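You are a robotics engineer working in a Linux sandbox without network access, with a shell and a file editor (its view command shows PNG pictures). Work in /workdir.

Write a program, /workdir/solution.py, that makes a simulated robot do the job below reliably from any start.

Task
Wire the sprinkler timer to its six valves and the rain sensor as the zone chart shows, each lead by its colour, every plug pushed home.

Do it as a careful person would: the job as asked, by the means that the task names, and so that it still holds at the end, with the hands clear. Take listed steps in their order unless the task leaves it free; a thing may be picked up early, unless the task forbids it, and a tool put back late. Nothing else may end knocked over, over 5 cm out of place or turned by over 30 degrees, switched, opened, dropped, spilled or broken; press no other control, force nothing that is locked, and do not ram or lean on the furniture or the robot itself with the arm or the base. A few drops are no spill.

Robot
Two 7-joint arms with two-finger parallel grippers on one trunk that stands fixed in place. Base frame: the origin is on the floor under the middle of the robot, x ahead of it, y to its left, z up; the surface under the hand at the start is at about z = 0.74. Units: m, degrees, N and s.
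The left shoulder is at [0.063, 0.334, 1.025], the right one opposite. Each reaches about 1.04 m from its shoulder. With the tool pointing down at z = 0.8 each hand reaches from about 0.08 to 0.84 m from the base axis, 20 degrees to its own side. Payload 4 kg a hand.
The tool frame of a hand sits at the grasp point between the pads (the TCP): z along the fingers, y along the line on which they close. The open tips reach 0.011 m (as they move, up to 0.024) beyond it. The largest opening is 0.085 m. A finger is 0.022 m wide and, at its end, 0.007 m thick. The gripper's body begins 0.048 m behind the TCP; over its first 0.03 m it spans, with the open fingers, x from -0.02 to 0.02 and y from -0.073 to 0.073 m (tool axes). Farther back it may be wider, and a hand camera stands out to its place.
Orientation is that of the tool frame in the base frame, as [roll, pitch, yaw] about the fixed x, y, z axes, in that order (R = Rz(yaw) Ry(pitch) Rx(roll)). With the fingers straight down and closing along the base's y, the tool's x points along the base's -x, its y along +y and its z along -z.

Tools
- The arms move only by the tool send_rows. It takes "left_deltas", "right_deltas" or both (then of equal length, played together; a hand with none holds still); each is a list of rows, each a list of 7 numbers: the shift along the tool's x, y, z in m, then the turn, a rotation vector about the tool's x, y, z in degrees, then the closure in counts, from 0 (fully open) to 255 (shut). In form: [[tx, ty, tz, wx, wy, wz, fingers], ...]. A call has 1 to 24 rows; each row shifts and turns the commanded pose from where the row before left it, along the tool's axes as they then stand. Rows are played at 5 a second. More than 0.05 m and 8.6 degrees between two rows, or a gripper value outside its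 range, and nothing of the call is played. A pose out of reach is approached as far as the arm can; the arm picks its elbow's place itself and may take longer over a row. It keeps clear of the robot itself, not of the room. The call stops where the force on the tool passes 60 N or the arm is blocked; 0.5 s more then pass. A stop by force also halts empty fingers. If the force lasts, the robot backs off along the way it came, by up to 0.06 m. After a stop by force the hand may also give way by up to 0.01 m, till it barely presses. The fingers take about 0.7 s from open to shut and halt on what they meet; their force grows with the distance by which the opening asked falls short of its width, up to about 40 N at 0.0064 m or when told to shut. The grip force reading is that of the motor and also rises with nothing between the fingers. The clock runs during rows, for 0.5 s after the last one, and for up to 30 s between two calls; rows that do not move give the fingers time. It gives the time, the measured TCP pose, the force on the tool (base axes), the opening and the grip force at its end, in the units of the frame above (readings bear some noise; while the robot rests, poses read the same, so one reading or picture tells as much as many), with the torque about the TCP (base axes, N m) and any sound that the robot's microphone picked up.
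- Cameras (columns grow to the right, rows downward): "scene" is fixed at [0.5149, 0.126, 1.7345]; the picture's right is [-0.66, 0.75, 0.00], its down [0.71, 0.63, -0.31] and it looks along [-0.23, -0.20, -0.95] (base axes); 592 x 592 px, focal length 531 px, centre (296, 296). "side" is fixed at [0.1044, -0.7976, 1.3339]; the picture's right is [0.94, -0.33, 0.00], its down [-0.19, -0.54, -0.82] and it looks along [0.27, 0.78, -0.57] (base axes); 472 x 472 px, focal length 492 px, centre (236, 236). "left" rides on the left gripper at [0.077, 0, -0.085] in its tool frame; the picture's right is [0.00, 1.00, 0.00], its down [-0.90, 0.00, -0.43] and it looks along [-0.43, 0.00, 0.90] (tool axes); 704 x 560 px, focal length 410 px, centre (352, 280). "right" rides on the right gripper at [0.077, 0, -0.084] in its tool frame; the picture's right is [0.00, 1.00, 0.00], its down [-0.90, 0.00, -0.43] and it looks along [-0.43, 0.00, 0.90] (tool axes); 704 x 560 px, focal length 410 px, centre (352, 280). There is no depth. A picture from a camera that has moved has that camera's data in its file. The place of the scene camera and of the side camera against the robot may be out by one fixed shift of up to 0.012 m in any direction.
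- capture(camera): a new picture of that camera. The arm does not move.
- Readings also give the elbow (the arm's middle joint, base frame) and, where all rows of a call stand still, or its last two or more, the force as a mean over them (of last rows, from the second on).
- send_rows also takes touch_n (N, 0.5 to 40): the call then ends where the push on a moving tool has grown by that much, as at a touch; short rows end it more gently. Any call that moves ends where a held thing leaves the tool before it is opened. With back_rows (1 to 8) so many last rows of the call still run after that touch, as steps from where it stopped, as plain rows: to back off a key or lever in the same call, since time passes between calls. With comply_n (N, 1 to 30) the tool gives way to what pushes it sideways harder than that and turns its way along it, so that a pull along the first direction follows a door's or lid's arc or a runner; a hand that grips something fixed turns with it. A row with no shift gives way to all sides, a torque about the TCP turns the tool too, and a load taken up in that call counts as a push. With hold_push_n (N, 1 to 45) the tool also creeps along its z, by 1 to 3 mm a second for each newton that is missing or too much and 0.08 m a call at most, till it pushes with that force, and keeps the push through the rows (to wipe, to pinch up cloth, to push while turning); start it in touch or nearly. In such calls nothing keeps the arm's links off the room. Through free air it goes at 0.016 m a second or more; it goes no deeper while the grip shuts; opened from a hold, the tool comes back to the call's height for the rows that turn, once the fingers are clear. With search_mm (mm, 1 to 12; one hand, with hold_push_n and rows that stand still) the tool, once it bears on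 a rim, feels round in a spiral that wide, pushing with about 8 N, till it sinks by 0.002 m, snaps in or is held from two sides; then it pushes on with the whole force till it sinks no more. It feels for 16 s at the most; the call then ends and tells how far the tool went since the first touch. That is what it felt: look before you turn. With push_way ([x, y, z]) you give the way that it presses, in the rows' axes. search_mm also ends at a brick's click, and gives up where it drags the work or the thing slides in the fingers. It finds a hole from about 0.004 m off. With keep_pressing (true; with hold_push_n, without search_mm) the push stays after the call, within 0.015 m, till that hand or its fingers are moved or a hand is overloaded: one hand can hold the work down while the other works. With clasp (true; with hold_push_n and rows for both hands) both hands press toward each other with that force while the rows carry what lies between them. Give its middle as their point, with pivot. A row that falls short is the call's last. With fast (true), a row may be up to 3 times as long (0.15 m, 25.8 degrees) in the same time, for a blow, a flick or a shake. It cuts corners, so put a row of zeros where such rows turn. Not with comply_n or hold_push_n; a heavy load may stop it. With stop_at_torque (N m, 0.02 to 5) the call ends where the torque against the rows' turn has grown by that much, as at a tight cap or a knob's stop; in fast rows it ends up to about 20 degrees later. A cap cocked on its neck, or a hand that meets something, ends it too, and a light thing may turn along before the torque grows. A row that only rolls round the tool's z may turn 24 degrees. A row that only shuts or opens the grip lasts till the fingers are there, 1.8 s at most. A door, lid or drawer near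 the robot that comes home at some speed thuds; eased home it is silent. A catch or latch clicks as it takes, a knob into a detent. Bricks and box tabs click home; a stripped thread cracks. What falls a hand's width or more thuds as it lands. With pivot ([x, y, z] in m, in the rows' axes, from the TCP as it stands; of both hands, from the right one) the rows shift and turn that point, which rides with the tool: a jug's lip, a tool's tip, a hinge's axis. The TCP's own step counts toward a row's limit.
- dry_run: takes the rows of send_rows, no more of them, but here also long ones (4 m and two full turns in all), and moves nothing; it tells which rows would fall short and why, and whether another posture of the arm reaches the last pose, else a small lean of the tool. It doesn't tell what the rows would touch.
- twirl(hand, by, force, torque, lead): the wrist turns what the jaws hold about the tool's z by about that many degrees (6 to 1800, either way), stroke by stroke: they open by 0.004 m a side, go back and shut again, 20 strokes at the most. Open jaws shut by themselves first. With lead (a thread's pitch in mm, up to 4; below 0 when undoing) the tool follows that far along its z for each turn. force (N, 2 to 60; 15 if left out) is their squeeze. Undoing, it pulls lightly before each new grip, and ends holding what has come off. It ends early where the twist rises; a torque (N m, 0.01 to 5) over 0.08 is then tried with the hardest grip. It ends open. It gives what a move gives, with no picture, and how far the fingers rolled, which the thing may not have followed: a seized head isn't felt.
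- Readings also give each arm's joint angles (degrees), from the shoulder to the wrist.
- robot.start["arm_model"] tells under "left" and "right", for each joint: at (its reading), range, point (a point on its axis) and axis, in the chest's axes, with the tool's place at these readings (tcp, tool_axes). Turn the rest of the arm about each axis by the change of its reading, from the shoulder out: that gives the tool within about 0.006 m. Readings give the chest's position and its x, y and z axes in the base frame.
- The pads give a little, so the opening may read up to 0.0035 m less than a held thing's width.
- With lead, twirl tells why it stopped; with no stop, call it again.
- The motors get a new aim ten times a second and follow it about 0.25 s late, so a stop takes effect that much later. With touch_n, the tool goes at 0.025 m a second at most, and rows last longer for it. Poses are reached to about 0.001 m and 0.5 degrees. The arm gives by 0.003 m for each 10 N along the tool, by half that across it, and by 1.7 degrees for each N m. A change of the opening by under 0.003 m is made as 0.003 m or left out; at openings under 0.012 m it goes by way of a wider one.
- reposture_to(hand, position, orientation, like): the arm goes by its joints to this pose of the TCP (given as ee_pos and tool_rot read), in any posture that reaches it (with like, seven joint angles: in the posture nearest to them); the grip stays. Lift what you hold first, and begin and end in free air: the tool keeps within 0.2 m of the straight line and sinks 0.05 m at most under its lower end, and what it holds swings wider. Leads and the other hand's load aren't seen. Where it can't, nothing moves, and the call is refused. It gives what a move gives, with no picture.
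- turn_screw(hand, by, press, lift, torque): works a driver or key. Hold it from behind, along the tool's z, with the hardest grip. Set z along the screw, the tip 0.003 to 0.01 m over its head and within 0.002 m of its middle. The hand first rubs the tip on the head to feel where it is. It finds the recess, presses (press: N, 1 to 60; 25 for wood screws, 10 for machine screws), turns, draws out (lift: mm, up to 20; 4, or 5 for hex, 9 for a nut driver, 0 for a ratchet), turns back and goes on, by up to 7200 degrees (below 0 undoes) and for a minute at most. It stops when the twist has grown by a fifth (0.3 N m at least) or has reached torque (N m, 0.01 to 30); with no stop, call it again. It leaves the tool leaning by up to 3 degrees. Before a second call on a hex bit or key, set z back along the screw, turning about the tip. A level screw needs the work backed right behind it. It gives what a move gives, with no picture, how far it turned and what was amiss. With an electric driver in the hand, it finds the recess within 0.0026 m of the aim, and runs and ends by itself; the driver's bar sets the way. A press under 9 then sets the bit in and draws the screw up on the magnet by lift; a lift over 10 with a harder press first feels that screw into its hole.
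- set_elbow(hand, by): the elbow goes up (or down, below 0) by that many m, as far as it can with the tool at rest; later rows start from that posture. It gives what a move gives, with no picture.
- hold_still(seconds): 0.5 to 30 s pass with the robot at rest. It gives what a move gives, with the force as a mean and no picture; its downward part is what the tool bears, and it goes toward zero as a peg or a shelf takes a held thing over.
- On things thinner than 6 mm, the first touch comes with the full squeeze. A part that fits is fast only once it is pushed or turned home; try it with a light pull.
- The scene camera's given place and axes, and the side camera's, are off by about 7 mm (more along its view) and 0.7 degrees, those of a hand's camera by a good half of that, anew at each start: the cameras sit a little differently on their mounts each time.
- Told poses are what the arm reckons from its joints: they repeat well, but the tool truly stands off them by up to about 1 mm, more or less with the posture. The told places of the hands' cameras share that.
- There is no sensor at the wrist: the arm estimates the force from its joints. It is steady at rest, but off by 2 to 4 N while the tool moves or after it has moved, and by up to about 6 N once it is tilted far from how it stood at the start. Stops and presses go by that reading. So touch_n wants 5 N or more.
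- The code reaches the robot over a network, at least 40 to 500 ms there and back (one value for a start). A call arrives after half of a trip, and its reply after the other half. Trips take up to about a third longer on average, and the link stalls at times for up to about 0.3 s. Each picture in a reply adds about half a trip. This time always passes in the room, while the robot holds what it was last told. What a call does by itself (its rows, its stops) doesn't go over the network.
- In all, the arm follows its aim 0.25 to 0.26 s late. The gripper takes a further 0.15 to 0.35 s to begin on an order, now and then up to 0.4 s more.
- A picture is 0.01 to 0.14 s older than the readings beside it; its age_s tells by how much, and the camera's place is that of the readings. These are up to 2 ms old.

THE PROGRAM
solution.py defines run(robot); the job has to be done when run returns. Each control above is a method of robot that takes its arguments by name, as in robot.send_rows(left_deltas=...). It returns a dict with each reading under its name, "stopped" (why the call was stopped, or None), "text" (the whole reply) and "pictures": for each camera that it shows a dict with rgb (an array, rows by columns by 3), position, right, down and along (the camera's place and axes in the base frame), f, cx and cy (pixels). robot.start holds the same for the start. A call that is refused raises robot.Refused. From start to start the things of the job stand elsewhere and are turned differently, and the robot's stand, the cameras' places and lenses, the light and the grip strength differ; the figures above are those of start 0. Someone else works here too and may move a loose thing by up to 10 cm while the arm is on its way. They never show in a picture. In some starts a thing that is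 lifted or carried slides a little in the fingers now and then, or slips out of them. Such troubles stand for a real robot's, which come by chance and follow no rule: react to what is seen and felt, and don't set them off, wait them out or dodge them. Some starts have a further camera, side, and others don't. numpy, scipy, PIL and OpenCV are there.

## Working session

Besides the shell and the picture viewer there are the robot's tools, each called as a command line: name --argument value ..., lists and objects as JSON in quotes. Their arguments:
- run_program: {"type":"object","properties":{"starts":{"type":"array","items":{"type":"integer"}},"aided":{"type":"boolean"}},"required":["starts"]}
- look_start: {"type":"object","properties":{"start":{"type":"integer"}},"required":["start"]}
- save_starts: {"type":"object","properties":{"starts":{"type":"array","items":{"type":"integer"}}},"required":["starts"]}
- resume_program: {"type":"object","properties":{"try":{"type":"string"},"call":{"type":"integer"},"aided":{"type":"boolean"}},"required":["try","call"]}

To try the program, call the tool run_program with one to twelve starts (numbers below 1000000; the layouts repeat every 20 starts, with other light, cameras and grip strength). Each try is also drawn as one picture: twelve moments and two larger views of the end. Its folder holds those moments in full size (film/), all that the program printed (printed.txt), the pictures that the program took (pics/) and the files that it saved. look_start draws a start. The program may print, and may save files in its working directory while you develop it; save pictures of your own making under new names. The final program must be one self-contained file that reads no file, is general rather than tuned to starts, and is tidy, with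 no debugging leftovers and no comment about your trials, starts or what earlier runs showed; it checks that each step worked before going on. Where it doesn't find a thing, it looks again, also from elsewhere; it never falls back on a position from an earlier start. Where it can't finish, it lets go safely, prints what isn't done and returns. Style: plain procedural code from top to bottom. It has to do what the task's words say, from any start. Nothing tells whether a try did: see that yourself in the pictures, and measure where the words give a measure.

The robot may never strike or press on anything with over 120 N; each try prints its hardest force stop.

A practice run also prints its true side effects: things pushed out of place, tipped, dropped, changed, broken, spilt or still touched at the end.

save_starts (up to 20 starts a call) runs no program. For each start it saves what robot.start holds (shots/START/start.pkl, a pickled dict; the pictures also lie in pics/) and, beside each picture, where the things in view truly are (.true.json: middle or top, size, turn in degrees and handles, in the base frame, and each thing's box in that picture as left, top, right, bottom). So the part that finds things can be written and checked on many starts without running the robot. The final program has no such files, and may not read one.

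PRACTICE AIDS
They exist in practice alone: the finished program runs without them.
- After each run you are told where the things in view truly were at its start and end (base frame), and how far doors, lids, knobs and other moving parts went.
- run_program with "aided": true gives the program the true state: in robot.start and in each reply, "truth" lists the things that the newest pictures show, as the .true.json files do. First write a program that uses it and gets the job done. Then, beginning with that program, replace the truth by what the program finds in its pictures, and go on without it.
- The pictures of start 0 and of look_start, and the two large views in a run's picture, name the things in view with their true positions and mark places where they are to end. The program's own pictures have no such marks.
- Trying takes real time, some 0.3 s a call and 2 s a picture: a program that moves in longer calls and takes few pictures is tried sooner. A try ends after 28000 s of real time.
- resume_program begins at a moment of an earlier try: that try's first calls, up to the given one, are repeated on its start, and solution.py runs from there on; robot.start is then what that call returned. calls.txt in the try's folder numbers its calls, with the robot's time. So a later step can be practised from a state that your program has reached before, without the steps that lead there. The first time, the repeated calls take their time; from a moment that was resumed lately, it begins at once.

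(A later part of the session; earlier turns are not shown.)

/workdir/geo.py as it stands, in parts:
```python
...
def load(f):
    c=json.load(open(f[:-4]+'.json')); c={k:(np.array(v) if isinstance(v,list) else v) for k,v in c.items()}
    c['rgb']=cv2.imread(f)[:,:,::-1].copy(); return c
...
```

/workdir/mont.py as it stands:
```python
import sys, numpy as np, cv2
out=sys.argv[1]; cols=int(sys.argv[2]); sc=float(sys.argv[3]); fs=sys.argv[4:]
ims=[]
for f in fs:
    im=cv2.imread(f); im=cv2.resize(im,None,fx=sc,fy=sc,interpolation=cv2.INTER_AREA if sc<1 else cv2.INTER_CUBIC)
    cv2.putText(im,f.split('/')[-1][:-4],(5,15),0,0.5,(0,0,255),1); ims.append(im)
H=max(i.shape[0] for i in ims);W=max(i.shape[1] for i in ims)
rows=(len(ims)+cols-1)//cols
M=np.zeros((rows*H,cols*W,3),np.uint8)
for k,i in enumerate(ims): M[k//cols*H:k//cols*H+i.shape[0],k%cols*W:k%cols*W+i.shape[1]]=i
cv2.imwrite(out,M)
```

View /workdir/tmp/m.png

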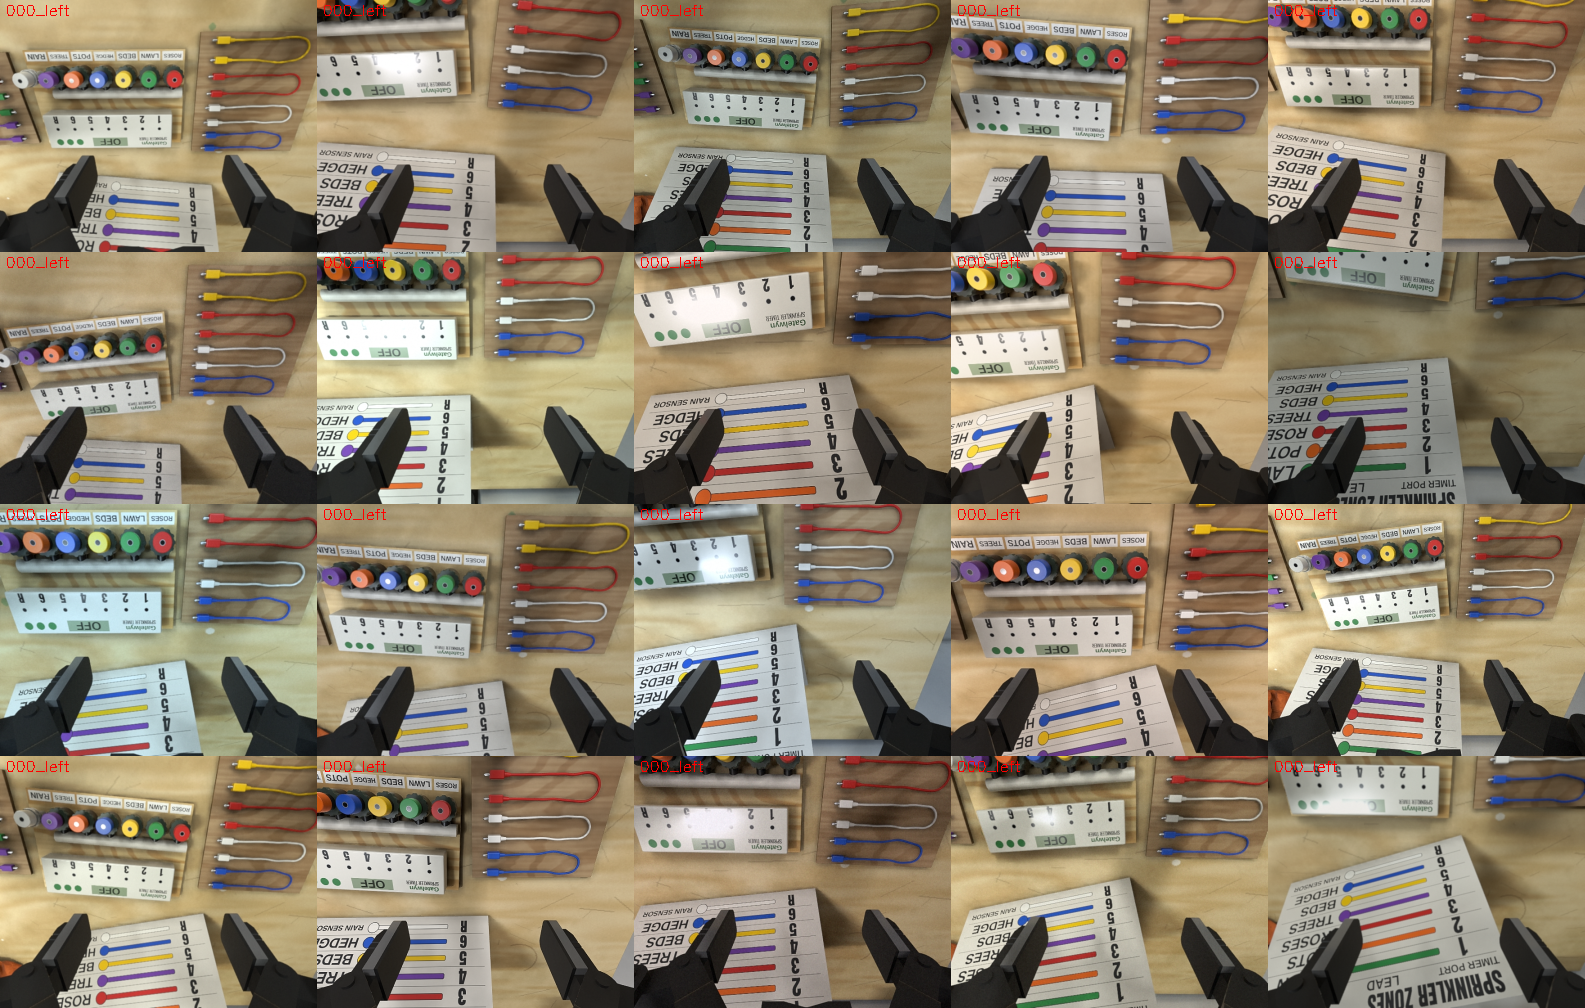

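```bash
mkdir -p /workdir/src && cd /workdir && cat > src/p0_head.py <<'EOF'
"""Wire the sprinkler timer to its valves and the rain sensor, lead by lead."""
import cv2
import numpy as np
from scipy.optimize import least_squares
from scipy.spatial.transform import Rotation

X, Y, Z = np.eye(3)
HANDS = ("left", "right")
SIDE = {"left": 1, "right": -1}
OTHER = {"left": "right", "right": "left"}

TABLE_Z = 0.74
PORT_PITCH, VALVE_PITCH, ROW_GAP = 0.036, 0.045, 0.108
PORT_HEIGHT, VALVE_HEIGHT = 0.050, 0.078

state = {}


def unit(v):
    return np.asarray(v, float) / np.linalg.norm(v)


def frame(z, x):
    """The rotation whose z axis is z and whose x axis lies nearest to x."""
    z = unit(z)
    x = unit(x - np.dot(x, z) * z)
    return np.column_stack([x, np.cross(z, x), z])


def turn(axis, degrees):
    return Rotation.from_rotvec(unit(axis) * np.radians(degrees)).as_matrix()


def heading(degrees):
    return turn(Z, degrees) @ X

EOF
cat > src/p2_cam.py <<'EOF'

# ---------------------------------------------------------------- pictures

def as_view(picture, hand):
    axes = np.column_stack([picture["right"], picture["down"], picture["along"]])
    return {"hand": hand, "rgb": np.asarray(picture["rgb"], np.float32),
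            "place": np.array(picture["position"], float), "axes": Rotation.from_matrix(axes).as_matrix(),
            "f": picture["f"], "centre": np.array([picture["cx"] - 0.5, picture["cy"] - 0.5])}


def camera_pose(view, mount=None):
    """Place and axes of a view's camera, corrected for the error of its mount."""
    mount = state["mount"][view["hand"]] if mount is None else mount
    return view["place"] + view["axes"] @ mount[:3], view["axes"] @ Rotation.from_rotvec(mount[3:]).as_matrix()


def project(view, points, mount=None):
    place, axes = camera_pose(view, mount)
    local = (np.asarray(points) - place) @ axes
    return view["centre"] + view["f"] * local[..., :2] / np.maximum(local[..., 2:], 1e-3)


def sight(view, pixel):
    """The camera's place and the direction in which it sees a pixel."""
    place, axes = camera_pose(view)
    return place, unit(axes @ np.append((np.asarray(pixel) - view["centre"]) / view["f"], 1))


def level_grid(middle, half, step):
    """Points of a level square round a middle; the first index runs along x, the second along y."""
    ticks = np.arange(-round(half / step), round(half / step) + 1) * step
    return middle + ticks[:, None, None] * X + ticks[None, :, None] * Y


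def sample(view, image, points):
    """An image of this view, read at the places where the points appear."""
    pixels = project(view, points).astype(np.float32)
    return cv2.remap(image, pixels[..., 0], pixels[..., 1], cv2.INTER_LINEAR)

EOF
cat > src/p3_board.py <<'EOF'

# ---------------------------------------------------------------- the board

def socket_points(board):
    """The seven timer ports, then the seven valve sockets, each row from left to right."""
    x, y, z, yaw = board
    ahead, left = heading(yaw), heading(yaw + 90)
    steps = np.arange(3, -4, -1)[:, None]
    ports = ahead * ROW_GAP / 2 + steps * PORT_PITCH * left + PORT_HEIGHT * Z
    valves = -ahead * ROW_GAP / 2 + steps * VALVE_PITCH * left + VALVE_HEIGHT * Z
    return np.vstack([ports, valves]) + [x, y, z]


def hole_score(view, grid):
    """How much darker each grid point is than the darkest part of a small ring round it."""
    step = grid[1, 0, 0] - grid[0, 0, 0]
    light = cv2.GaussianBlur(sample(view, view["rgb"].max(axis=2), grid), (0, 0), 0.0008 / step)
    reach = round(0.0055 / step)
    ring = np.zeros((2 * reach + 1,) * 2, np.uint8)
    cv2.circle(ring, (reach, reach), reach, 1)
    around = cv2.erode(light, ring)
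    return np.maximum(around - light, 0) / (around + 30)


def find_board(view):
    """The board's rough place [x, y, z, yaw] from the pattern of its holes, or None."""
    place, ray = sight(view, view["centre"])
    middle = place + ray * (TABLE_Z - place[2]) / ray[2]
    maps = []
    for height in (PORT_HEIGHT, VALVE_HEIGHT):
        grid = level_grid(middle + height * Z, 0.36, 0.001)
        score = np.minimum(hole_score(view, grid) / 0.3, 1)
        maps.append(cv2.GaussianBlur(cv2.dilate(score, np.ones((9, 9))), (0, 0), 2)[::2, ::2])
    best, board = 6.0, None
    for yaw in np.arange(-45, 46):
        shifts = np.round(socket_points([0, 0, 0, yaw])[:, :2] / 0.002).astype(int)
        total = sum(np.roll(maps[i // 7], -shift, axis=(0, 1)) for i, shift in enumerate(shifts))
        i, j = np.unravel_index(total.argmax(), total.shape)
        if total[i, j] > best:
            best, board = total[i, j], np.array([*grid[2 * i, 2 * j, :2], TABLE_Z, yaw])
    state['dbg']=best
    return board


def find_hole(view, guess, radius):
    """The pixel at which a socket's hole is seen near the guessed place, or None."""
    grid = level_grid(guess, radius + 0.007, 0.0005)
    score = hole_score(view, grid)
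    score[np.linalg.norm(grid - guess, axis=2) > radius] = 0
    if score.max() < 0.15:
        return None
    peak = grid[np.unravel_index(score.argmax(), score.shape)]
    weight = np.maximum(score - score.max() / 2, 0) * (np.linalg.norm(grid - peak, axis=2) < 0.004)
    return project(view, (grid * weight[..., None]).sum(axis=(0, 1)) / weight.sum())

EOF
cat > tmp/t1.py <<'EOF'
import pickle,time
for f in ('p0_head','p2_cam','p3_board'): exec(open(f'src/{f}.py').read())
state['mount']={h:np.zeros(6) for h in HANDS}
ims=[]
for k in range(20):
    s=pickle.load(open(f'shots/{k}/start.pkl','rb'))
    v=as_view(s['pictures']['left'],'left')
    t=time.time(); b=find_board(v)
    im=v['rgb'][:,:,::-1].astype(np.uint8).copy(); n=0
    if b is not None:
        for p in socket_points(b):
            q=project(v,p); cv2.circle(im,tuple(int(x) for x in q),10,(255,0,255),1)
            q=find_hole(v,p,0.01)
            if q is not None: n+=1; cv2.drawMarker(im,tuple(int(round(x)) for x in q),(0,255,255),0,12,2)
    print(k,b,state['dbg'],n,time.time()-t)
    ims.append(cv2.resize(im[:380],None,fx=0.55,fy=0.55,interpolation=cv2.INTER_AREA))
cv2.imwrite('tmp/m.png',np.vstack([np.hstack(ims[i:i+4]) for i in range(0,20,4)]))
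EOF
python tmp/t1.py
```

```text
0 [ 0.41940543 -0.08880269  0.74        1.        ] 11.725969 12 0.4752638339996338
1 None 6.0 0 0.18827247619628906
2 [ 0.38879933 -0.13945987  0.74       -4.        ] 11.720483 12 0.4141993522644043
3 [ 0.37104458 -0.13281859  0.74       -4.        ] 11.913758 12 0.42797040939331055
4 [ 0.38166493  0.00627264  0.74       -1.        ] 12.810599 13 0.3991258144378662
5 [ 0.45364092 -0.1509195   0.74        6.        ] 12.625808 13 0.399975061416626
6 [ 0.3905974  -0.03730818  0.74        0.        ] 10.584261 12 0.42931127548217773
7 None 6.0 0 0.1853628158569336
8 [4.62930302e-01 2.45813026e-03 7.40000000e-01 3.00000000e+00] 7.759079 8 0.40799379348754883
9 None 6.0 0 0.19225430488586426
10 [ 0.43545084 -0.07242657  0.74        0.        ] 11.749201 12 0.41554760932922363
11 [ 0.47989846 -0.02899462  0.74       -4.        ] 10.757528 11 0.4175403118133545
12 None 6.0 0 0.18174219131469727
13 [ 0.38657106 -0.1464067   0.74        1.        ] 10.441056 11 0.4176445007324219
14 [ 0.45310729 -0.03530257  0.74        7.        ] 12.719481 13 0.4270656108856201
15 [ 0.39994058 -0.14132668  0.74       -5.        ] 11.814435 12 0.42290520668029785
16 [ 0.46861232  0.07058814  0.74       -3.        ] 8.809385 9 0.4165623188018799
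17 None 6.0 0 0.1900496482849121
18 [0.36449456 0.00776864 0.74       4.        ] 6.2562985 6 0.414745569229126
19 [ 0.39664989 -0.15054247  0.74       -1.        ] 6.500071 7 0.421114444732666
```

View /workdir/tmp/m.png

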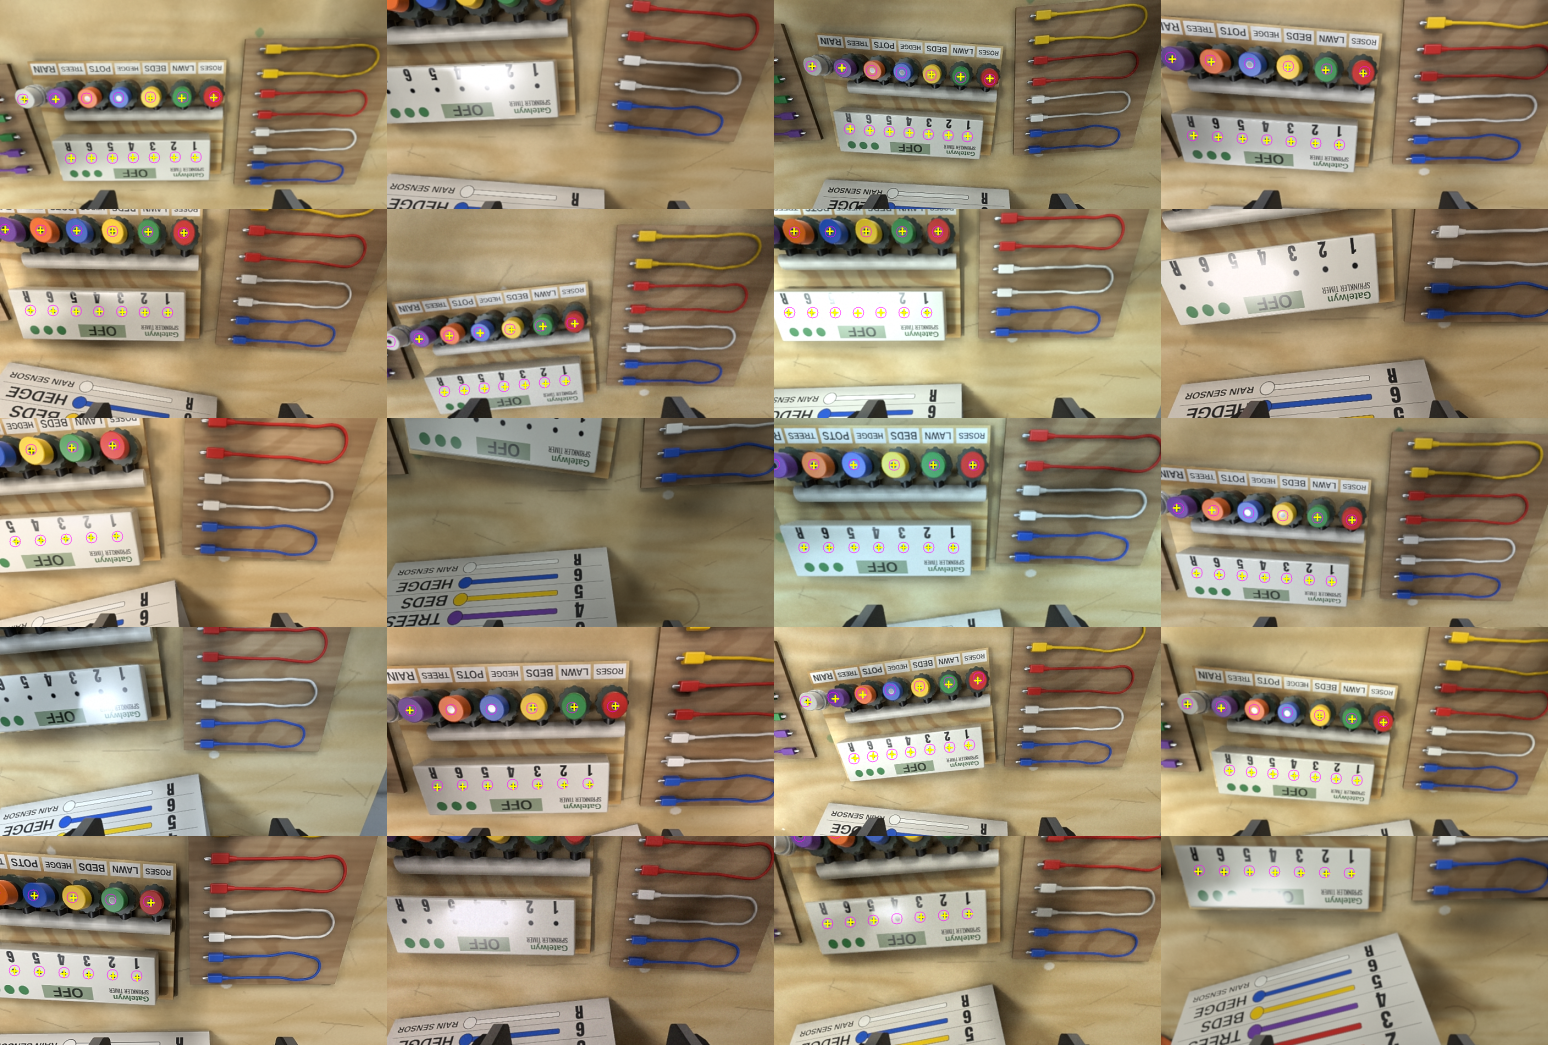

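```bash
cd /workdir && cat > src/p1_arm.py <<'EOF'

# ---------------------------------------------------------------- arms

def arm_chain(hand, angles):
    """Tool place, tool axes, joint points and joint axes of an arm at these joint angles."""
    model = state["start"]["arm_model"][hand]
    chest = np.array(state["start"]["chest position"])
    rotation, shift, points, axes = np.eye(3), np.zeros(3), [], []
    for point, axis, change in zip(model["point"], model["axis"], angles - model["at"]):
        points.append(rotation @ (chest + point) + shift)
        axes.append(rotation @ unit(axis))
        step = turn(axes[-1], change)
        rotation, shift = step @ rotation, step @ (shift - points[-1]) + points[-1]
    tool_axes = frame(model["tool_axes"][2], np.array(model["tool_axes"][0]))
    return rotation @ (chest + model["tcp"]) + shift, rotation @ tool_axes, np.array(points), np.array(axes)


def posture(hand, place, axes, swivel=0):
    """Joint angles with the elbow up for a tool pose, or None where it is out of comfortable reach."""
    model = state["start"]["arm_model"][hand]
    wrist = place - WRIST * axes[:, 2]
    outward = wrist - model["point"][1] - state["start"]["chest position"]
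    if not 0.255 < np.linalg.norm(outward) < 0.72:
        return None
    angles = np.array([-SIDE[hand] * np.degrees(np.arctan2(outward[1], outward[0])), 30, swivel, 95, 0, 50, 0.0])
    for _ in range(80):
        now_place, now_axes, points, joint_axes = arm_chain(hand, angles)
        now_wrist = now_place - WRIST * now_axes[:, 2]
        error = np.append(wrist - now_wrist, 0.3 * Rotation.from_matrix(axes @ now_axes.T).as_rotvec())
        if np.linalg.norm(error) < 1e-3:
            break
        jacobian = np.vstack([np.cross(joint_axes, now_wrist - points).T, 0.3 * joint_axes.T])
        jacobian[:, 2] = 0
        step = np.degrees(jacobian.T @ np.linalg.solve(jacobian @ jacobian.T + 1e-5 * np.eye(6), error))
        angles += step * min(1, 20 / np.abs(step).max())
    else:
        return None
    if abs(wrap(angles[4])) > 120:
        angles[4:] = angles[4] + 180, -angles[5], angles[6] + 180
    angles = wrap(angles)
    low, high = np.array(model["range"]).T
    return angles if np.all((angles > low + 2) & (angles < high - 2)) else None


def wrap(degrees):
    return (degrees + 180) % 360 - 180


def note(reply):
    state["reading"] = reply
    return reply


def pose(hand):
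    reading = state["reading"]
    axes = Rotation.from_euler("xyz", reading[hand + "_tool_rot"], degrees=True).as_matrix()
    return np.array(reading[hand + "_ee_pos"], float), axes


def swing(robot, hand, place, axes):
    """Go to a pose by the joints, which also sets the elbow and the wrist right."""
    for swivel in (0, -25, 25, -50, 50):
        angles = posture(hand, place, axes, swivel)
        if angles is None:
            continue
        try:
            note(robot.reposture_to(hand=hand, position=place.tolist(), like=angles.tolist(),
                                    orientation=Rotation.from_matrix(axes).as_euler("xyz", degrees=True).tolist()))
        except robot.Refused:
            continue
        return np.linalg.norm(pose(hand)[0] - place) < 0.01
    return False


def look(robot, hand):
    return as_view(robot.capture(camera=hand)["pictures"][hand], hand)


def viewpoint(target, distance, azimuth, tilt):
    """The tool pose whose camera looks at a target from this distance, azimuth and tilt off the vertical."""
    back = turn(heading(azimuth + 90), tilt) @ Z
    axes = frame(-back, heading(azimuth)) @ turn(Y, CAMERA_TILT)
    return target + distance * back - axes @ CAMERA_PLACE, axes


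def look_at(robot, hand, target, distance, azimuth, tilt):
    """A picture of the target, with the hand leaning as far as the arm's reach asks; None if there is no way."""
    place, axes = viewpoint(target, distance, azimuth, tilt)
    shoulder = state["start"]["arm_model"][hand]["point"][1]
    for lean in (0, 8, -8, 16, -16, 24, -24, 32, -32):
        leaning = turn(np.cross(Z, shoulder - target), lean)
        if swing(robot, hand, target + leaning @ (place - target), leaning @ axes):
            note(robot.hold_still(seconds=0.5))
            return look(robot, hand)
    return None

EOF
python - <<'EOF'
import re
s=open('/workdir/src/p0_head.py').read()
s=s.replace('TABLE_Z = 0.74\n','WRIST = 0.31\nCAMERA_PLACE, CAMERA_TILT = np.array([0.077, 0, -0.085]), 25.5\n\nTABLE_Z = 0.74\n')
open('/workdir/src/p0_head.py','w').write(s)
EOF
cat > src/dbg.py <<'EOF'

np.set_printoptions(precision=4, suppress=True, linewidth=200)
class Spy:
    def __init__(self, robot):
        self.robot, self.start, self.Refused, self.n = robot, robot.start, robot.Refused, 0
    def __getattr__(self, name):
        def call(**kw):
            try:
                r = getattr(self.robot, name)(**kw)
            except self.Refused as e:
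                print('   REFUSED', name, str(e)[:200], {k: np.round(v, 2) if k != 'hand' else v for k, v in kw.items() if 'deltas' not in k}); raise
            self.n += 1
            if name == 'capture':
                print(f'  #{self.n} capture', kw['camera'])
                if 'truth' in r and state.get('colour'):
                    print('        T', [(t['centre'], t.get('tilt')) for t in r['truth'] if t['name'] == state['colour'] + ' plug'])
                return r
            hs = [kw['hand']] if 'hand' in kw else [h for h in HANDS if h + '_deltas' in kw]
            ex = [l[:140] for l in r['text'].split('\n') if not l.startswith(('left_', 'right_', 'chest', 'time_s')) and 'joints allow' not in l]
            for h in hs:
                print(f'  #{self.n} {r["time_s"]} {name[:4]} {h[0]}', r[h + '_ee_pos'], [round(v) for v in r[h + '_tool_rot']], 'F', r[h + '_contact_force'], 'w', r[h + '_width'], 'q', [round(v) for v in r[h + '_joint angles']], ex or '')
            return r
        return call

EOF
cat > src/t_survey.py <<'EOF'
def run(robot):
    robot=Spy(robot)
    state.update(start=robot.start, reading=robot.start, mount={h:np.zeros(6) for h in HANDS})
    print(swing(robot,'right',np.array([0.42,-0.42,1.05]),frame(-Z,X)))
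    v=look_at(robot,'left',np.array([0.43,-0.04,0.80]),0.42,180,25)
    b=find_board(v); print('BOARD',b)
    c=np.array([b[0],b[1],0.80])
    look_at(robot,'left',c+0.26*X+0.05*Z,0.42,180,50)
    for az in (-90,0,90): look_at(robot,'left',c,0.31,az,25)
    look_at(robot,'left',c+0.30*Y-0.05*Z,0.36,-90,0)
    print(swing(robot,'left',np.array([0.42,0.42,1.05]),frame(-Z,X)))
    for az in (-90,0,90): look_at(robot,'right',c,0.31,az,25)
    look_at(robot,'right',c-0.30*Y-0.05*Z,0.36,90,0)
EOF
cat src/p0_head.py src/p1_arm.py src/p2_cam.py src/p3_board.py src/dbg.py src/t_survey.py > solution.py
cat > tmp/t2.py <<'EOF'
import pickle,time
for f in ('p0_head','p1_arm','p2_cam','p3_board','dbg'): exec(open(f'src/{f}.py').read())
s=pickle.load(open(f'shots/0/start.pkl','rb')); state['start']=s
t=time.time()
for h in HANDS:
  for az in (180,-90,0,90):
    p,R=viewpoint(np.array([0.42,-0.09,0.8]),0.31,az,25); print(h,az,p,posture(h,p,R))
print(time.time()-t)
EOF
python tmp/t2.py
```

```text
left 180 [ 0.3652 -0.09    0.9953] [ 53.565   31.0292   0.      73.8495  -0.4134  75.4554 126.5248]
left -90 [ 0.42   -0.1448  0.9953] [52.5156 41.8545  0.     54.3076 -0.3076 83.4502 37.5043]
left 0 [ 0.4748 -0.09    0.9953] [ 45.3954  41.0491   0.      55.8026   0.3557  82.805  -45.443 ]
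left 90 [ 0.42   -0.0352  0.9953] [  45.4415   30.1959    0.       75.2595    0.3836   75.046  -135.5017]
right 180 [ 0.3652 -0.09    0.9953] [ 37.7395  14.2386   0.      99.7744  -0.3248  66.39   142.3948]
right -90 [ 0.42   -0.1448  0.9953] [  27.3974   16.2199    0.       97.0316    0.4865   66.9821 -117.5843]
right 0 [ 0.4748 -0.09    0.9953] [ 30.0764  25.2187   0.      83.4738   0.2693  70.8778 -30.159 ]
right 90 [ 0.42   -0.0352  0.9953] [38.8944 23.4118  0.     86.3002 -0.499  70.0527 51.2266]
0.015173912048339844
```

run_program --starts '[0,9,10,17]' --aided true

```text
start 0: the program ran to its end; ended at 90 s after 32 calls; force stops 0; side effects: none; picture: runs/009_start0/film.png
truly, at the start (base frame, m): orange lead middle [0.365, -0.431, 0.752]; orange plug middle [0.342, -0.331, 0.755], turned -159.0 degrees; orange plug middle [0.378, -0.33, 0.755], turned -51.0 degrees; yellow lead middle [0.319, 0.238, 0.752]; yellow plug middle [0.301, 0.138, 0.755], turned -106.0 degrees; yellow plug middle [0.337, 0.138, 0.755], turned -66.0 degrees; red lead middle [0.387, 0.239, 0.752]; red plug middle [0.369, 0.138, 0.755], turned -49.0 degrees; red plug middle [0.405, 0.138, 0.755], turned -82.0 degrees; white lead middle [0.454, 0.239, 0.752]; white plug middle [0.437, 0.138, 0.755], turned -72.0 degrees; white plug middle [0.473, 0.139, 0.755], turned -30.0 degrees; green lead middle [0.433, -0.427, 0.752]; green plug middle [0.41, -0.328, 0.755], turned -74.0 degrees; green plug middle [0.446, -0.326, 0.755], turned 5.0 degrees; blue lead middle [0.523, 0.239, 0.752]
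truly, at the end (base frame, m): orange lead middle [0.365, -0.431, 0.752]; orange plug middle [0.342, -0.331, 0.755], turned -159.0 degrees; orange plug middle [0.378, -0.33, 0.755], turned -51.0 degrees; yellow lead middle [0.319, 0.238, 0.752]; yellow plug middle [0.301, 0.138, 0.755], turned -106.0 degrees; yellow plug middle [0.337, 0.138, 0.755], turned -66.0 degrees; red lead middle [0.387, 0.239, 0.752]; red plug middle [0.369, 0.138, 0.755], turned -49.0 degrees; red plug middle [0.405, 0.138, 0.755], turned -82.0 degrees; white lead middle [0.454, 0.239, 0.752]; white plug middle [0.437, 0.138, 0.755], turned -72.0 degrees; white plug middle [0.473, 0.139, 0.755], turned -30.0 degrees; green lead middle [0.433, -0.427, 0.752]; green plug middle [0.41, -0.328, 0.755], turned -74.0 degrees; green plug middle [0.446, -0.326, 0.755], turned 5.0 degrees; blue lead middle [0.523, 0.239, 0.752]
  #1 9.3 repo r [0.4199, -0.4199, 1.0501] [180, 0, 0] F [0.1, 1.5, 1.7] w 0.0851 q [-12, 9, 3, 96, 0, 75, 14] 
True
  #2 10.9 repo l [0.3287, -0.04, 1.095] [-180, 0, -180] F [0.8, 2.3, -0.6] w 0.0851 q [52, 20, -3, 73, 0, 88, 126] 
  #4 capture left
BOARD [ 0.4193 -0.0893  0.74    1.    ]
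  #5 15.0 repo l [0.4638, -0.0894, 1.0745] [180, 24, -180] F [-1.7, 2.1, -1.4] w 0.0851 q [57, 27, 1, 71, 21, 69, 118] 
  #7 capture left
  #8 22.0 repo l [0.4192, -0.1444, 0.9952] [-180, 0, -90] F [0.5, 2.7, -1.4] w 0.0851 q [53, 42, 0, 54, 0, 84, 37] 
  #10 capture left
  #11 29.0 repo l [0.474, -0.0891, 0.995] [180, 0, 0] F [0.5, 0.2, 0.8] w 0.0851 q [46, 41, 1, 56, -1, 82, -45] 
  #13 capture left
  #14 36.5 repo l [0.4193, -0.0346, 0.9958] [180, 0, 90] F [0.8, 1.1, -1.3] w 0.0851 q [47, 30, 2, 76, -1, 75, -135] 
  #16 capture left
  #17 51.6 repo l [0.4195, 0.2437, 1.0005] [-180, -26, -90] F [0.5, -0.6, -0.4] w 0.0851 q [-10, 12, -3, 108, -27, 66, 110] 
  #19 capture left
  #20 59.4 repo l [0.4201, 0.42, 1.0503] [180, 0, 0] F [0.8, 0.6, -1.0] w 0.0851 q [-13, 9, 1, 96, 0, 75, 14] 
True
  #21 67.0 repo r [0.4194, -0.1443, 0.9958] [180, 0, -90] F [1.1, -0.4, -0.1] w 0.0851 q [29, 16, 3, 97, -1, 67, -117] 
  #23 capture right
  #24 74.2 repo r [0.4741, -0.0892, 0.9957] [-180, 0, 0] F [-0.7, -1.4, 0.2] w 0.0851 q [30, 25, 0, 84, 0, 71, -30] 
  #26 capture right
  #27 81.2 repo r [0.4193, -0.0346, 0.9953] [-180, -1, 90] F [0.1, -0.9, -0.2] w 0.0851 q [38, 24, -2, 86, 0, 70, 51] 
  #29 capture right
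  #30 88.1 repo r [0.4198, -0.4221, 1.0] [-180, -25, 90] F [1.0, -0.5, 0.7] w 0.0851 q [-32, 20, 0, 97, -22, 78, 129] 
  #32 capture right

start 9: the program ran to its end; ended at 84 s after 32 calls; force stops 0; side effects: none; picture: runs/009_start9/film.png
truly, at the start (base frame, m): orange lead middle [0.309, -0.476, 0.752]; orange plug middle [0.286, -0.376, 0.755], turned -159.0 degrees; orange plug middle [0.322, -0.375, 0.755], turned -52.0 degrees; yellow lead middle [0.253, 0.197, 0.752]; yellow plug middle [0.24, 0.096, 0.755], turned -103.0 degrees; yellow plug middle [0.276, 0.098, 0.755], turned -63.0 degrees; red lead middle [0.321, 0.201, 0.752]; red plug middle [0.308, 0.1, 0.755], turned -46.0 degrees; red plug middle [0.344, 0.102, 0.755], turned -79.0 degrees; white lead middle [0.388, 0.205, 0.752]; white plug middle [0.376, 0.104, 0.755], turned -69.0 degrees; white plug middle [0.412, 0.106, 0.755], turned -27.0 degrees; green lead middle [0.377, -0.473, 0.752]; green plug middle [0.354, -0.373, 0.755], turned -74.0 degrees; green plug middle [0.39, -0.372, 0.755], turned 4.0 degrees; blue lead middle [0.457, 0.209, 0.752]
truly, at the end (base frame, m): orange lead middle [0.309, -0.476, 0.752]; orange plug middle [0.286, -0.376, 0.755], turned -159.0 degrees; orange plug middle [0.322, -0.375, 0.755], turned -52.0 degrees; yellow lead middle [0.253, 0.197, 0.752]; yellow plug middle [0.24, 0.096, 0.755], turned -103.0 degrees; yellow plug middle [0.276, 0.098, 0.755], turned -63.0 degrees; red lead middle [0.321, 0.201, 0.752]; red plug middle [0.308, 0.1, 0.755], turned -46.0 degrees; red plug middle [0.344, 0.102, 0.755], turned -79.0 degrees; white lead middle [0.388, 0.205, 0.752]; white plug middle [0.376, 0.104,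 0.755], turned -69.0 degrees; white plug middle [0.412, 0.106, 0.755], turned -27.0 degrees; green lead middle [0.377, -0.473, 0.752]; green plug middle [0.354, -0.373, 0.755], turned -74.0 degrees; green plug middle [0.39, -0.372, 0.755], turned 4.0 degrees; blue lead middle [0.457, 0.209, 0.752]
  #1 8.8 repo r [0.4203, -0.4201, 1.0501] [180, 0, 0] F [-2.1, -1.1, 0.6] w 0.0851 q [-11, 9, 4, 96, 0, 75, 15] 
True
  #2 11.3 repo l [0.3281, -0.0397, 1.0957] [-180, 0, 180] F [1.2, -0.1, 1.5] w 0.0851 q [52, 20, -2, 73, 0, 87, 126] 
  #4 capture left
BOARD [ 0.3581 -0.1315  0.74   -7.    ]
  #5 14.8 repo l [0.4019, -0.1311, 1.0744] [180, 24, -180] F [-1.8, 0.8, -0.8] w 0.0851 q [66, 28, 2, 69, 22, 73, 111] 
  #7 capture left
  #8 21.1 repo l [0.3585, -0.186, 0.9955] [180, 0, -90] F [0.8, 1.0, 1.3] w 0.0851 q [60, 42, 0, 54, 0, 84, 30] 
  #10 capture left
  #11 27.4 repo l [0.4127, -0.1316, 0.9957] [180, 0, 0] F [-1.1, -0.2, 0.6] w 0.0851 q [53, 40, 1, 58, 0, 82, -52] 
  #13 capture left
  #14 34.3 repo l [0.3583, -0.0763, 0.9958] [180, 0, 90] F [0.5, 0.1, 1.7] w 0.0851 q [55, 29, 2, 78, -1, 74, -143] 
  #16 capture left
  #17 49.0 repo l [0.3584, 0.2009, 1.0005] [180, -26, -90] F [0.9, 0.7, 0.7] w 0.0851 q [-3, 4, -2, 117, -29, 62, 105] 
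  #19 capture left
  #20 55.8 repo l [0.4203, 0.4196, 1.0498] [-180, 0, 0] F [-0.4, 0.5, 0.5] w 0.0851 q [-12, 9, 3, 96, 0, 75, 15] 
True
  #21 63.2 repo r [0.3583, -0.1858, 0.9951] [-180, -1, -90] F [-0.8, -0.9, 0.0] w 0.0851 q [24, 7, -3, 109, 1, 64, -117] 
  #23 capture right
  #24 69.7 repo r [0.4129, -0.1315, 0.9952] [-180, 0, 0] F [-0.7, -1.0, 1.7] w 0.0851 q [28, 16, -1, 98, 0, 66, -30] 
  #26 capture right
  #27 75.9 repo r [0.3584, -0.0773, 0.9948] [180, 0, 90] F [-2.5, -0.9, 0.4] w 0.0851 q [38, 14, -3, 100, 1, 66, 49] 
  #29 capture right
  #30 82.7 repo r [0.3579, -0.4649, 1.0] [-180, -26, 90] F [0.9, 0.3, 1.3] w 0.0851 q [-42, 17, 0, 101, -19, 80, 138] 
  #32 capture right

start 10: the program ran to its end; ended at 80 s after 32 calls; force stops 0; side effects: none; picture: runs/009_start10/film.png
truly, at the start (base frame, m): orange lead middle [0.322, -0.404, 0.752]; orange plug middle [0.317, -0.302, 0.755], turned -169.0 degrees; orange plug middle [0.353, -0.306, 0.755], turned -62.0 degrees; yellow lead middle [0.301, 0.25, 0.752]; yellow plug middle [0.281, 0.15, 0.755], turned -106.0 degrees; yellow plug middle [0.317, 0.149, 0.755], turned -71.0 degrees; red lead middle [0.369, 0.249, 0.752]; red plug middle [0.349, 0.149, 0.755], turned -50.0 degrees; red plug middle [0.385, 0.149, 0.755], turned -83.0 degrees; white lead middle [0.437, 0.249, 0.752]; white plug middle [0.417, 0.148, 0.755], turned -73.0 degrees; white plug middle [0.453, 0.148, 0.755], turned -31.0 degrees; green lead middle [0.389, -0.413, 0.752]; green plug middle [0.385, -0.311, 0.755], turned -85.0 degrees; green plug middle [0.421, -0.316, 0.755], turned -6.0 degrees; blue lead middle [0.505, 0.247, 0.752]
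truly, at the end (base frame, m): orange lead middle [0.322, -0.404, 0.752]; orange plug middle [0.317, -0.302, 0.755], turned -169.0 degrees; orange plug middle [0.353, -0.306, 0.755], turned -62.0 degrees; yellow lead middle [0.301, 0.25, 0.752]; yellow plug middle [0.281, 0.15, 0.755], turned -106.0 degrees; yellow plug middle [0.317, 0.149, 0.755], turned -71.0 degrees; red lead middle [0.369, 0.249, 0.752]; red plug middle [0.349, 0.149, 0.755], turned -50.0 degrees; red plug middle [0.385, 0.149, 0.755], turned -83.0 degrees; white lead middle [0.437, 0.249, 0.752]; white plug middle [0.417, 0.148, 0.755], turned -73.0 degrees; white plug middle [0.453, 0.148, 0.755], turned -31.0 degrees; green lead middle [0.389, -0.413, 0.752]; green plug middle [0.385, -0.311, 0.755], turned -85.0 degrees; green plug middle [0.421, -0.316, 0.755], turned -6.0 degrees; blue lead middle [0.505, 0.247, 0.752]
  #1 9.3 repo r [0.42, -0.4202, 1.0499] [-180, 0, 0] F [-0.1, 0.5, -1.5] w 0.0851 q [-14, 9, 0, 96, 0, 75, 14] 
True
  #2 11.2 repo l [0.3283, -0.0398, 1.0948] [-180, 0, -180] F [2.0, -0.6, -0.5] w 0.0851 q [52, 20, -3, 73, 1, 87, 125] 
  #4 capture left
BOARD [ 0.4354 -0.0753  0.74    0.    ]
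  #5 14.4 repo l [0.4793, -0.0751, 1.0738] [180, 24, 180] F [1.4, -1.6, 0.1] w 0.0851 q [55, 26, 1, 72, 20, 68, 121] 
  #7 capture left
  #8 20.4 repo l [0.4351, -0.1299, 0.995] [-180, 0, -90] F [1.7, -0.6, -1.6] w 0.0851 q [51, 41, 0, 55, 0, 83, 40] 
  #10 capture left
  #11 26.5 repo l [0.49, -0.0751, 0.9954] [-180, 0, 0] F [0.6, -2.7, 0.1] w 0.0851 q [44, 41, 1, 56, 0, 83, -43] 
  #13 capture left
  #14 32.9 repo l [0.4358, -0.0205, 0.9952] [180, 0, 90] F [3.3, -1.0, -0.6] w 0.0851 q [44, 30, 2, 75, -1, 75, -132] 
  #16 capture left
  #17 47.0 repo l [0.4359, 0.2575, 1.0004] [180, -26, -90] F [0.7, -1.9, -1.4] w 0.0851 q [-10, 15, -1, 104, -27, 68, 111] 
  #19 capture left
  #20 53.9 repo l [0.4199, 0.4204, 1.05] [180, 0, 0] F [1.1, -1.1, -2.0] w 0.0851 q [-11, 9, 4, 96, -1, 75, 15] 
True
  #21 61.3 repo r [0.4358, -0.13, 0.9952] [-180, 0, -90] F [0.2, -1.1, 0.2] w 0.0851 q [30, 19, 2, 94, 0, 68, -117] 
  #23 capture right
  #24 67.5 repo r [0.4899, -0.0753, 0.995] [-180, 0, 0] F [-0.8, -1.1, 1.7] w 0.0851 q [30, 28, -2, 79, 1, 73, -32] 
  #26 capture right
  #27 73.5 repo r [0.4355, -0.0206, 0.9958] [-180, 0, 90] F [-0.8, 0.3, 0.2] w 0.0851 q [38, 26, -2, 82, 0, 72, 50] 
  #29 capture right
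  #30 79.3 repo r [0.4351, -0.4081, 1.0001] [180, -26, 90] F [-0.1, -0.5, 1.1] w 0.0851 q [-29, 21, 1, 96, -23, 78, 128] 
  #32 capture right

start 17: the program ran to its end; ended at 91 s after 32 calls; force stops 0; side effects: none; picture: runs/009_start17/film.png
truly, at the start (base frame, m): orange lead middle [0.297, -0.373, 0.752]; orange plug middle [0.28, -0.272, 0.755], turned -162.0 degrees; orange plug middle [0.316, -0.272, 0.755], turned -55.0 degrees; yellow lead middle [0.272, 0.307, 0.752]; yellow plug middle [0.25, 0.208, 0.755], turned -109.0 degrees; yellow plug middle [0.286, 0.207, 0.755], turned -69.0 degrees; red lead middle [0.34, 0.305, 0.752]; red plug middle [0.318, 0.205, 0.755], turned -52.0 degrees; red plug middle [0.354, 0.204, 0.755], turned -85.0 degrees; white lead middle [0.408, 0.302, 0.752]; white plug middle [0.386, 0.202, 0.755], turned -75.0 degrees; white plug middle [0.422, 0.201, 0.755], turned -33.0 degrees; green lead middle [0.365, -0.373, 0.752]; green plug middle [0.348, -0.272, 0.755], turned -78.0 degrees; green plug middle [0.384, -0.273, 0.755], turned 1.0 degrees; blue lead middle [0.476, 0.299, 0.752]
truly, at the end (base frame, m): orange lead middle [0.297, -0.373, 0.752]; orange plug middle [0.28, -0.272, 0.755], turned -162.0 degrees; orange plug middle [0.316, -0.272, 0.755], turned -55.0 degrees; yellow lead middle [0.272, 0.307, 0.752]; yellow plug middle [0.25, 0.208, 0.755], turned -109.0 degrees; yellow plug middle [0.286, 0.207, 0.755], turned -69.0 degrees; red lead middle [0.34, 0.305, 0.752]; red plug middle [0.318, 0.205, 0.755], turned -52.0 degrees; red plug middle [0.354, 0.204, 0.755], turned -85.0 degrees; white lead middle [0.408, 0.302, 0.752]; white plug middle [0.386, 0.202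, 0.755], turned -75.0 degrees; white plug middle [0.422, 0.201, 0.755], turned -33.0 degrees; green lead middle [0.365, -0.373, 0.752]; green plug middle [0.348, -0.272, 0.755], turned -78.0 degrees; green plug middle [0.384, -0.273, 0.755], turned 1.0 degrees; blue lead middle [0.476, 0.299, 0.752]
  #1 7.1 repo r [0.4199, -0.4199, 1.0501] [180, 0, 0] F [0.4, -0.6, -0.9] w 0.0853 q [-13, 9, 1, 96, 0, 75, 14] 
True
  #2 10.3 repo l [0.3293, -0.0403, 1.0957] [180, -1, 180] F [0.0, 4.0, 1.6] w 0.0853 q [52, 20, -3, 72, 1, 88, 126] 
  #4 capture left
BOARD [ 0.3652 -0.0329  0.74   -1.    ]
  #5 14.5 repo l [0.4085, -0.033, 1.0749] [180, 24, 180] F [1.5, 2.3, 1.7] w 0.0853 q [58, 16, 0, 87, 23, 65, 114] 
  #7 capture left
  #8 21.3 repo l [0.3657, -0.0875, 0.9958] [180, 0, -90] F [2.0, -0.8, 1.9] w 0.0853 q [53, 30, 0, 75, 0, 74, 36] 
  #10 capture left
  #11 28.2 repo l [0.4203, -0.0329, 0.9952] [180, 0, 0] F [1.1, 0.3, 0.6] w 0.0853 q [46, 30, 1, 76, 0, 74, -45] 
  #13 capture left
  #14 35.6 repo l [0.3649, 0.0216, 0.9955] [180, 0, 90] F [1.6, 1.7, -0.6] w 0.0853 q [47, 20, 2, 92, 0, 68, -135] 
  #16 capture left
  #17 51.2 repo l [0.3649, 0.2999, 0.9999] [180, -25, -90] F [0.7, 0.0, 1.0] w 0.0853 q [-21, 7, -2, 114, -26, 69, 120] 
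  #19 capture left
  #20 59.4 repo l [0.4198, 0.4206, 1.0503] [-180, 0, 0] F [-1.0, -0.2, 1.2] w 0.0853 q [-11, 9, 4, 96, 0, 75, 15] 
True
  #21 67.6 repo r [0.3649, -0.0874, 0.995] [-180, -1, -90] F [-0.3, 0.0, 0.9] w 0.0853 q [38, 14, -1, 100, 1, 66, -129] 
  #23 capture right
  #24 74.9 repo r [0.4199, -0.0324, 0.9953] [180, 0, 0] F [0.7, -0.2, 0.5] w 0.0853 q [38, 24, -2, 86, 1, 70, -40] 
  #26 capture right
  #27 81.8 repo r [0.3653, 0.0216, 0.995] [-180, 0, 90] F [-0.3, -0.6, -0.7] w 0.0853 q [47, 24, -2, 86, 1, 70, 40] 
  #29 capture right
  #30 89.0 repo r [0.3649, -0.3658, 0.9997] [-180, -25, 90] F [0.4, -0.6, 0.2] w 0.0853 q [-28, 11, 1, 110, -23, 74, 128] 
  #32 capture right
```

```bash
cd /workdir; ls runs/009_start9/pics; python mont.py tmp/m.png 4 0.55 runs/009_start9/pics/0{04,07,10,13,16,19,23,26,29,32}_*.png runs/009_start10/pics/0{07,19}_*.png 2>&1 | tail -1
```

```text
000_left.json
000_left.png
000_right.json
000_right.png
000_scene.json
000_scene.png
000_side.json
000_side.png
005_left.json
005_left.png
009_left.json
009_left.png
013_left.json
013_left.png
017_left.json
017_left.png
021_left.json
021_left.png
025_left.json
025_left.png
031_right.json
031_right.png
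035_right.json
035_right.png
039_right.json
039_right.png
043_right.json
043_right.png
```

```bash
cd /workdir && python mont.py tmp/m.png 4 0.55 $(ls runs/009_start9/pics/0*.png | grep -v 000_) runs/009_start10/pics/0{09,25}_*.png
```

```text
(no output)
```

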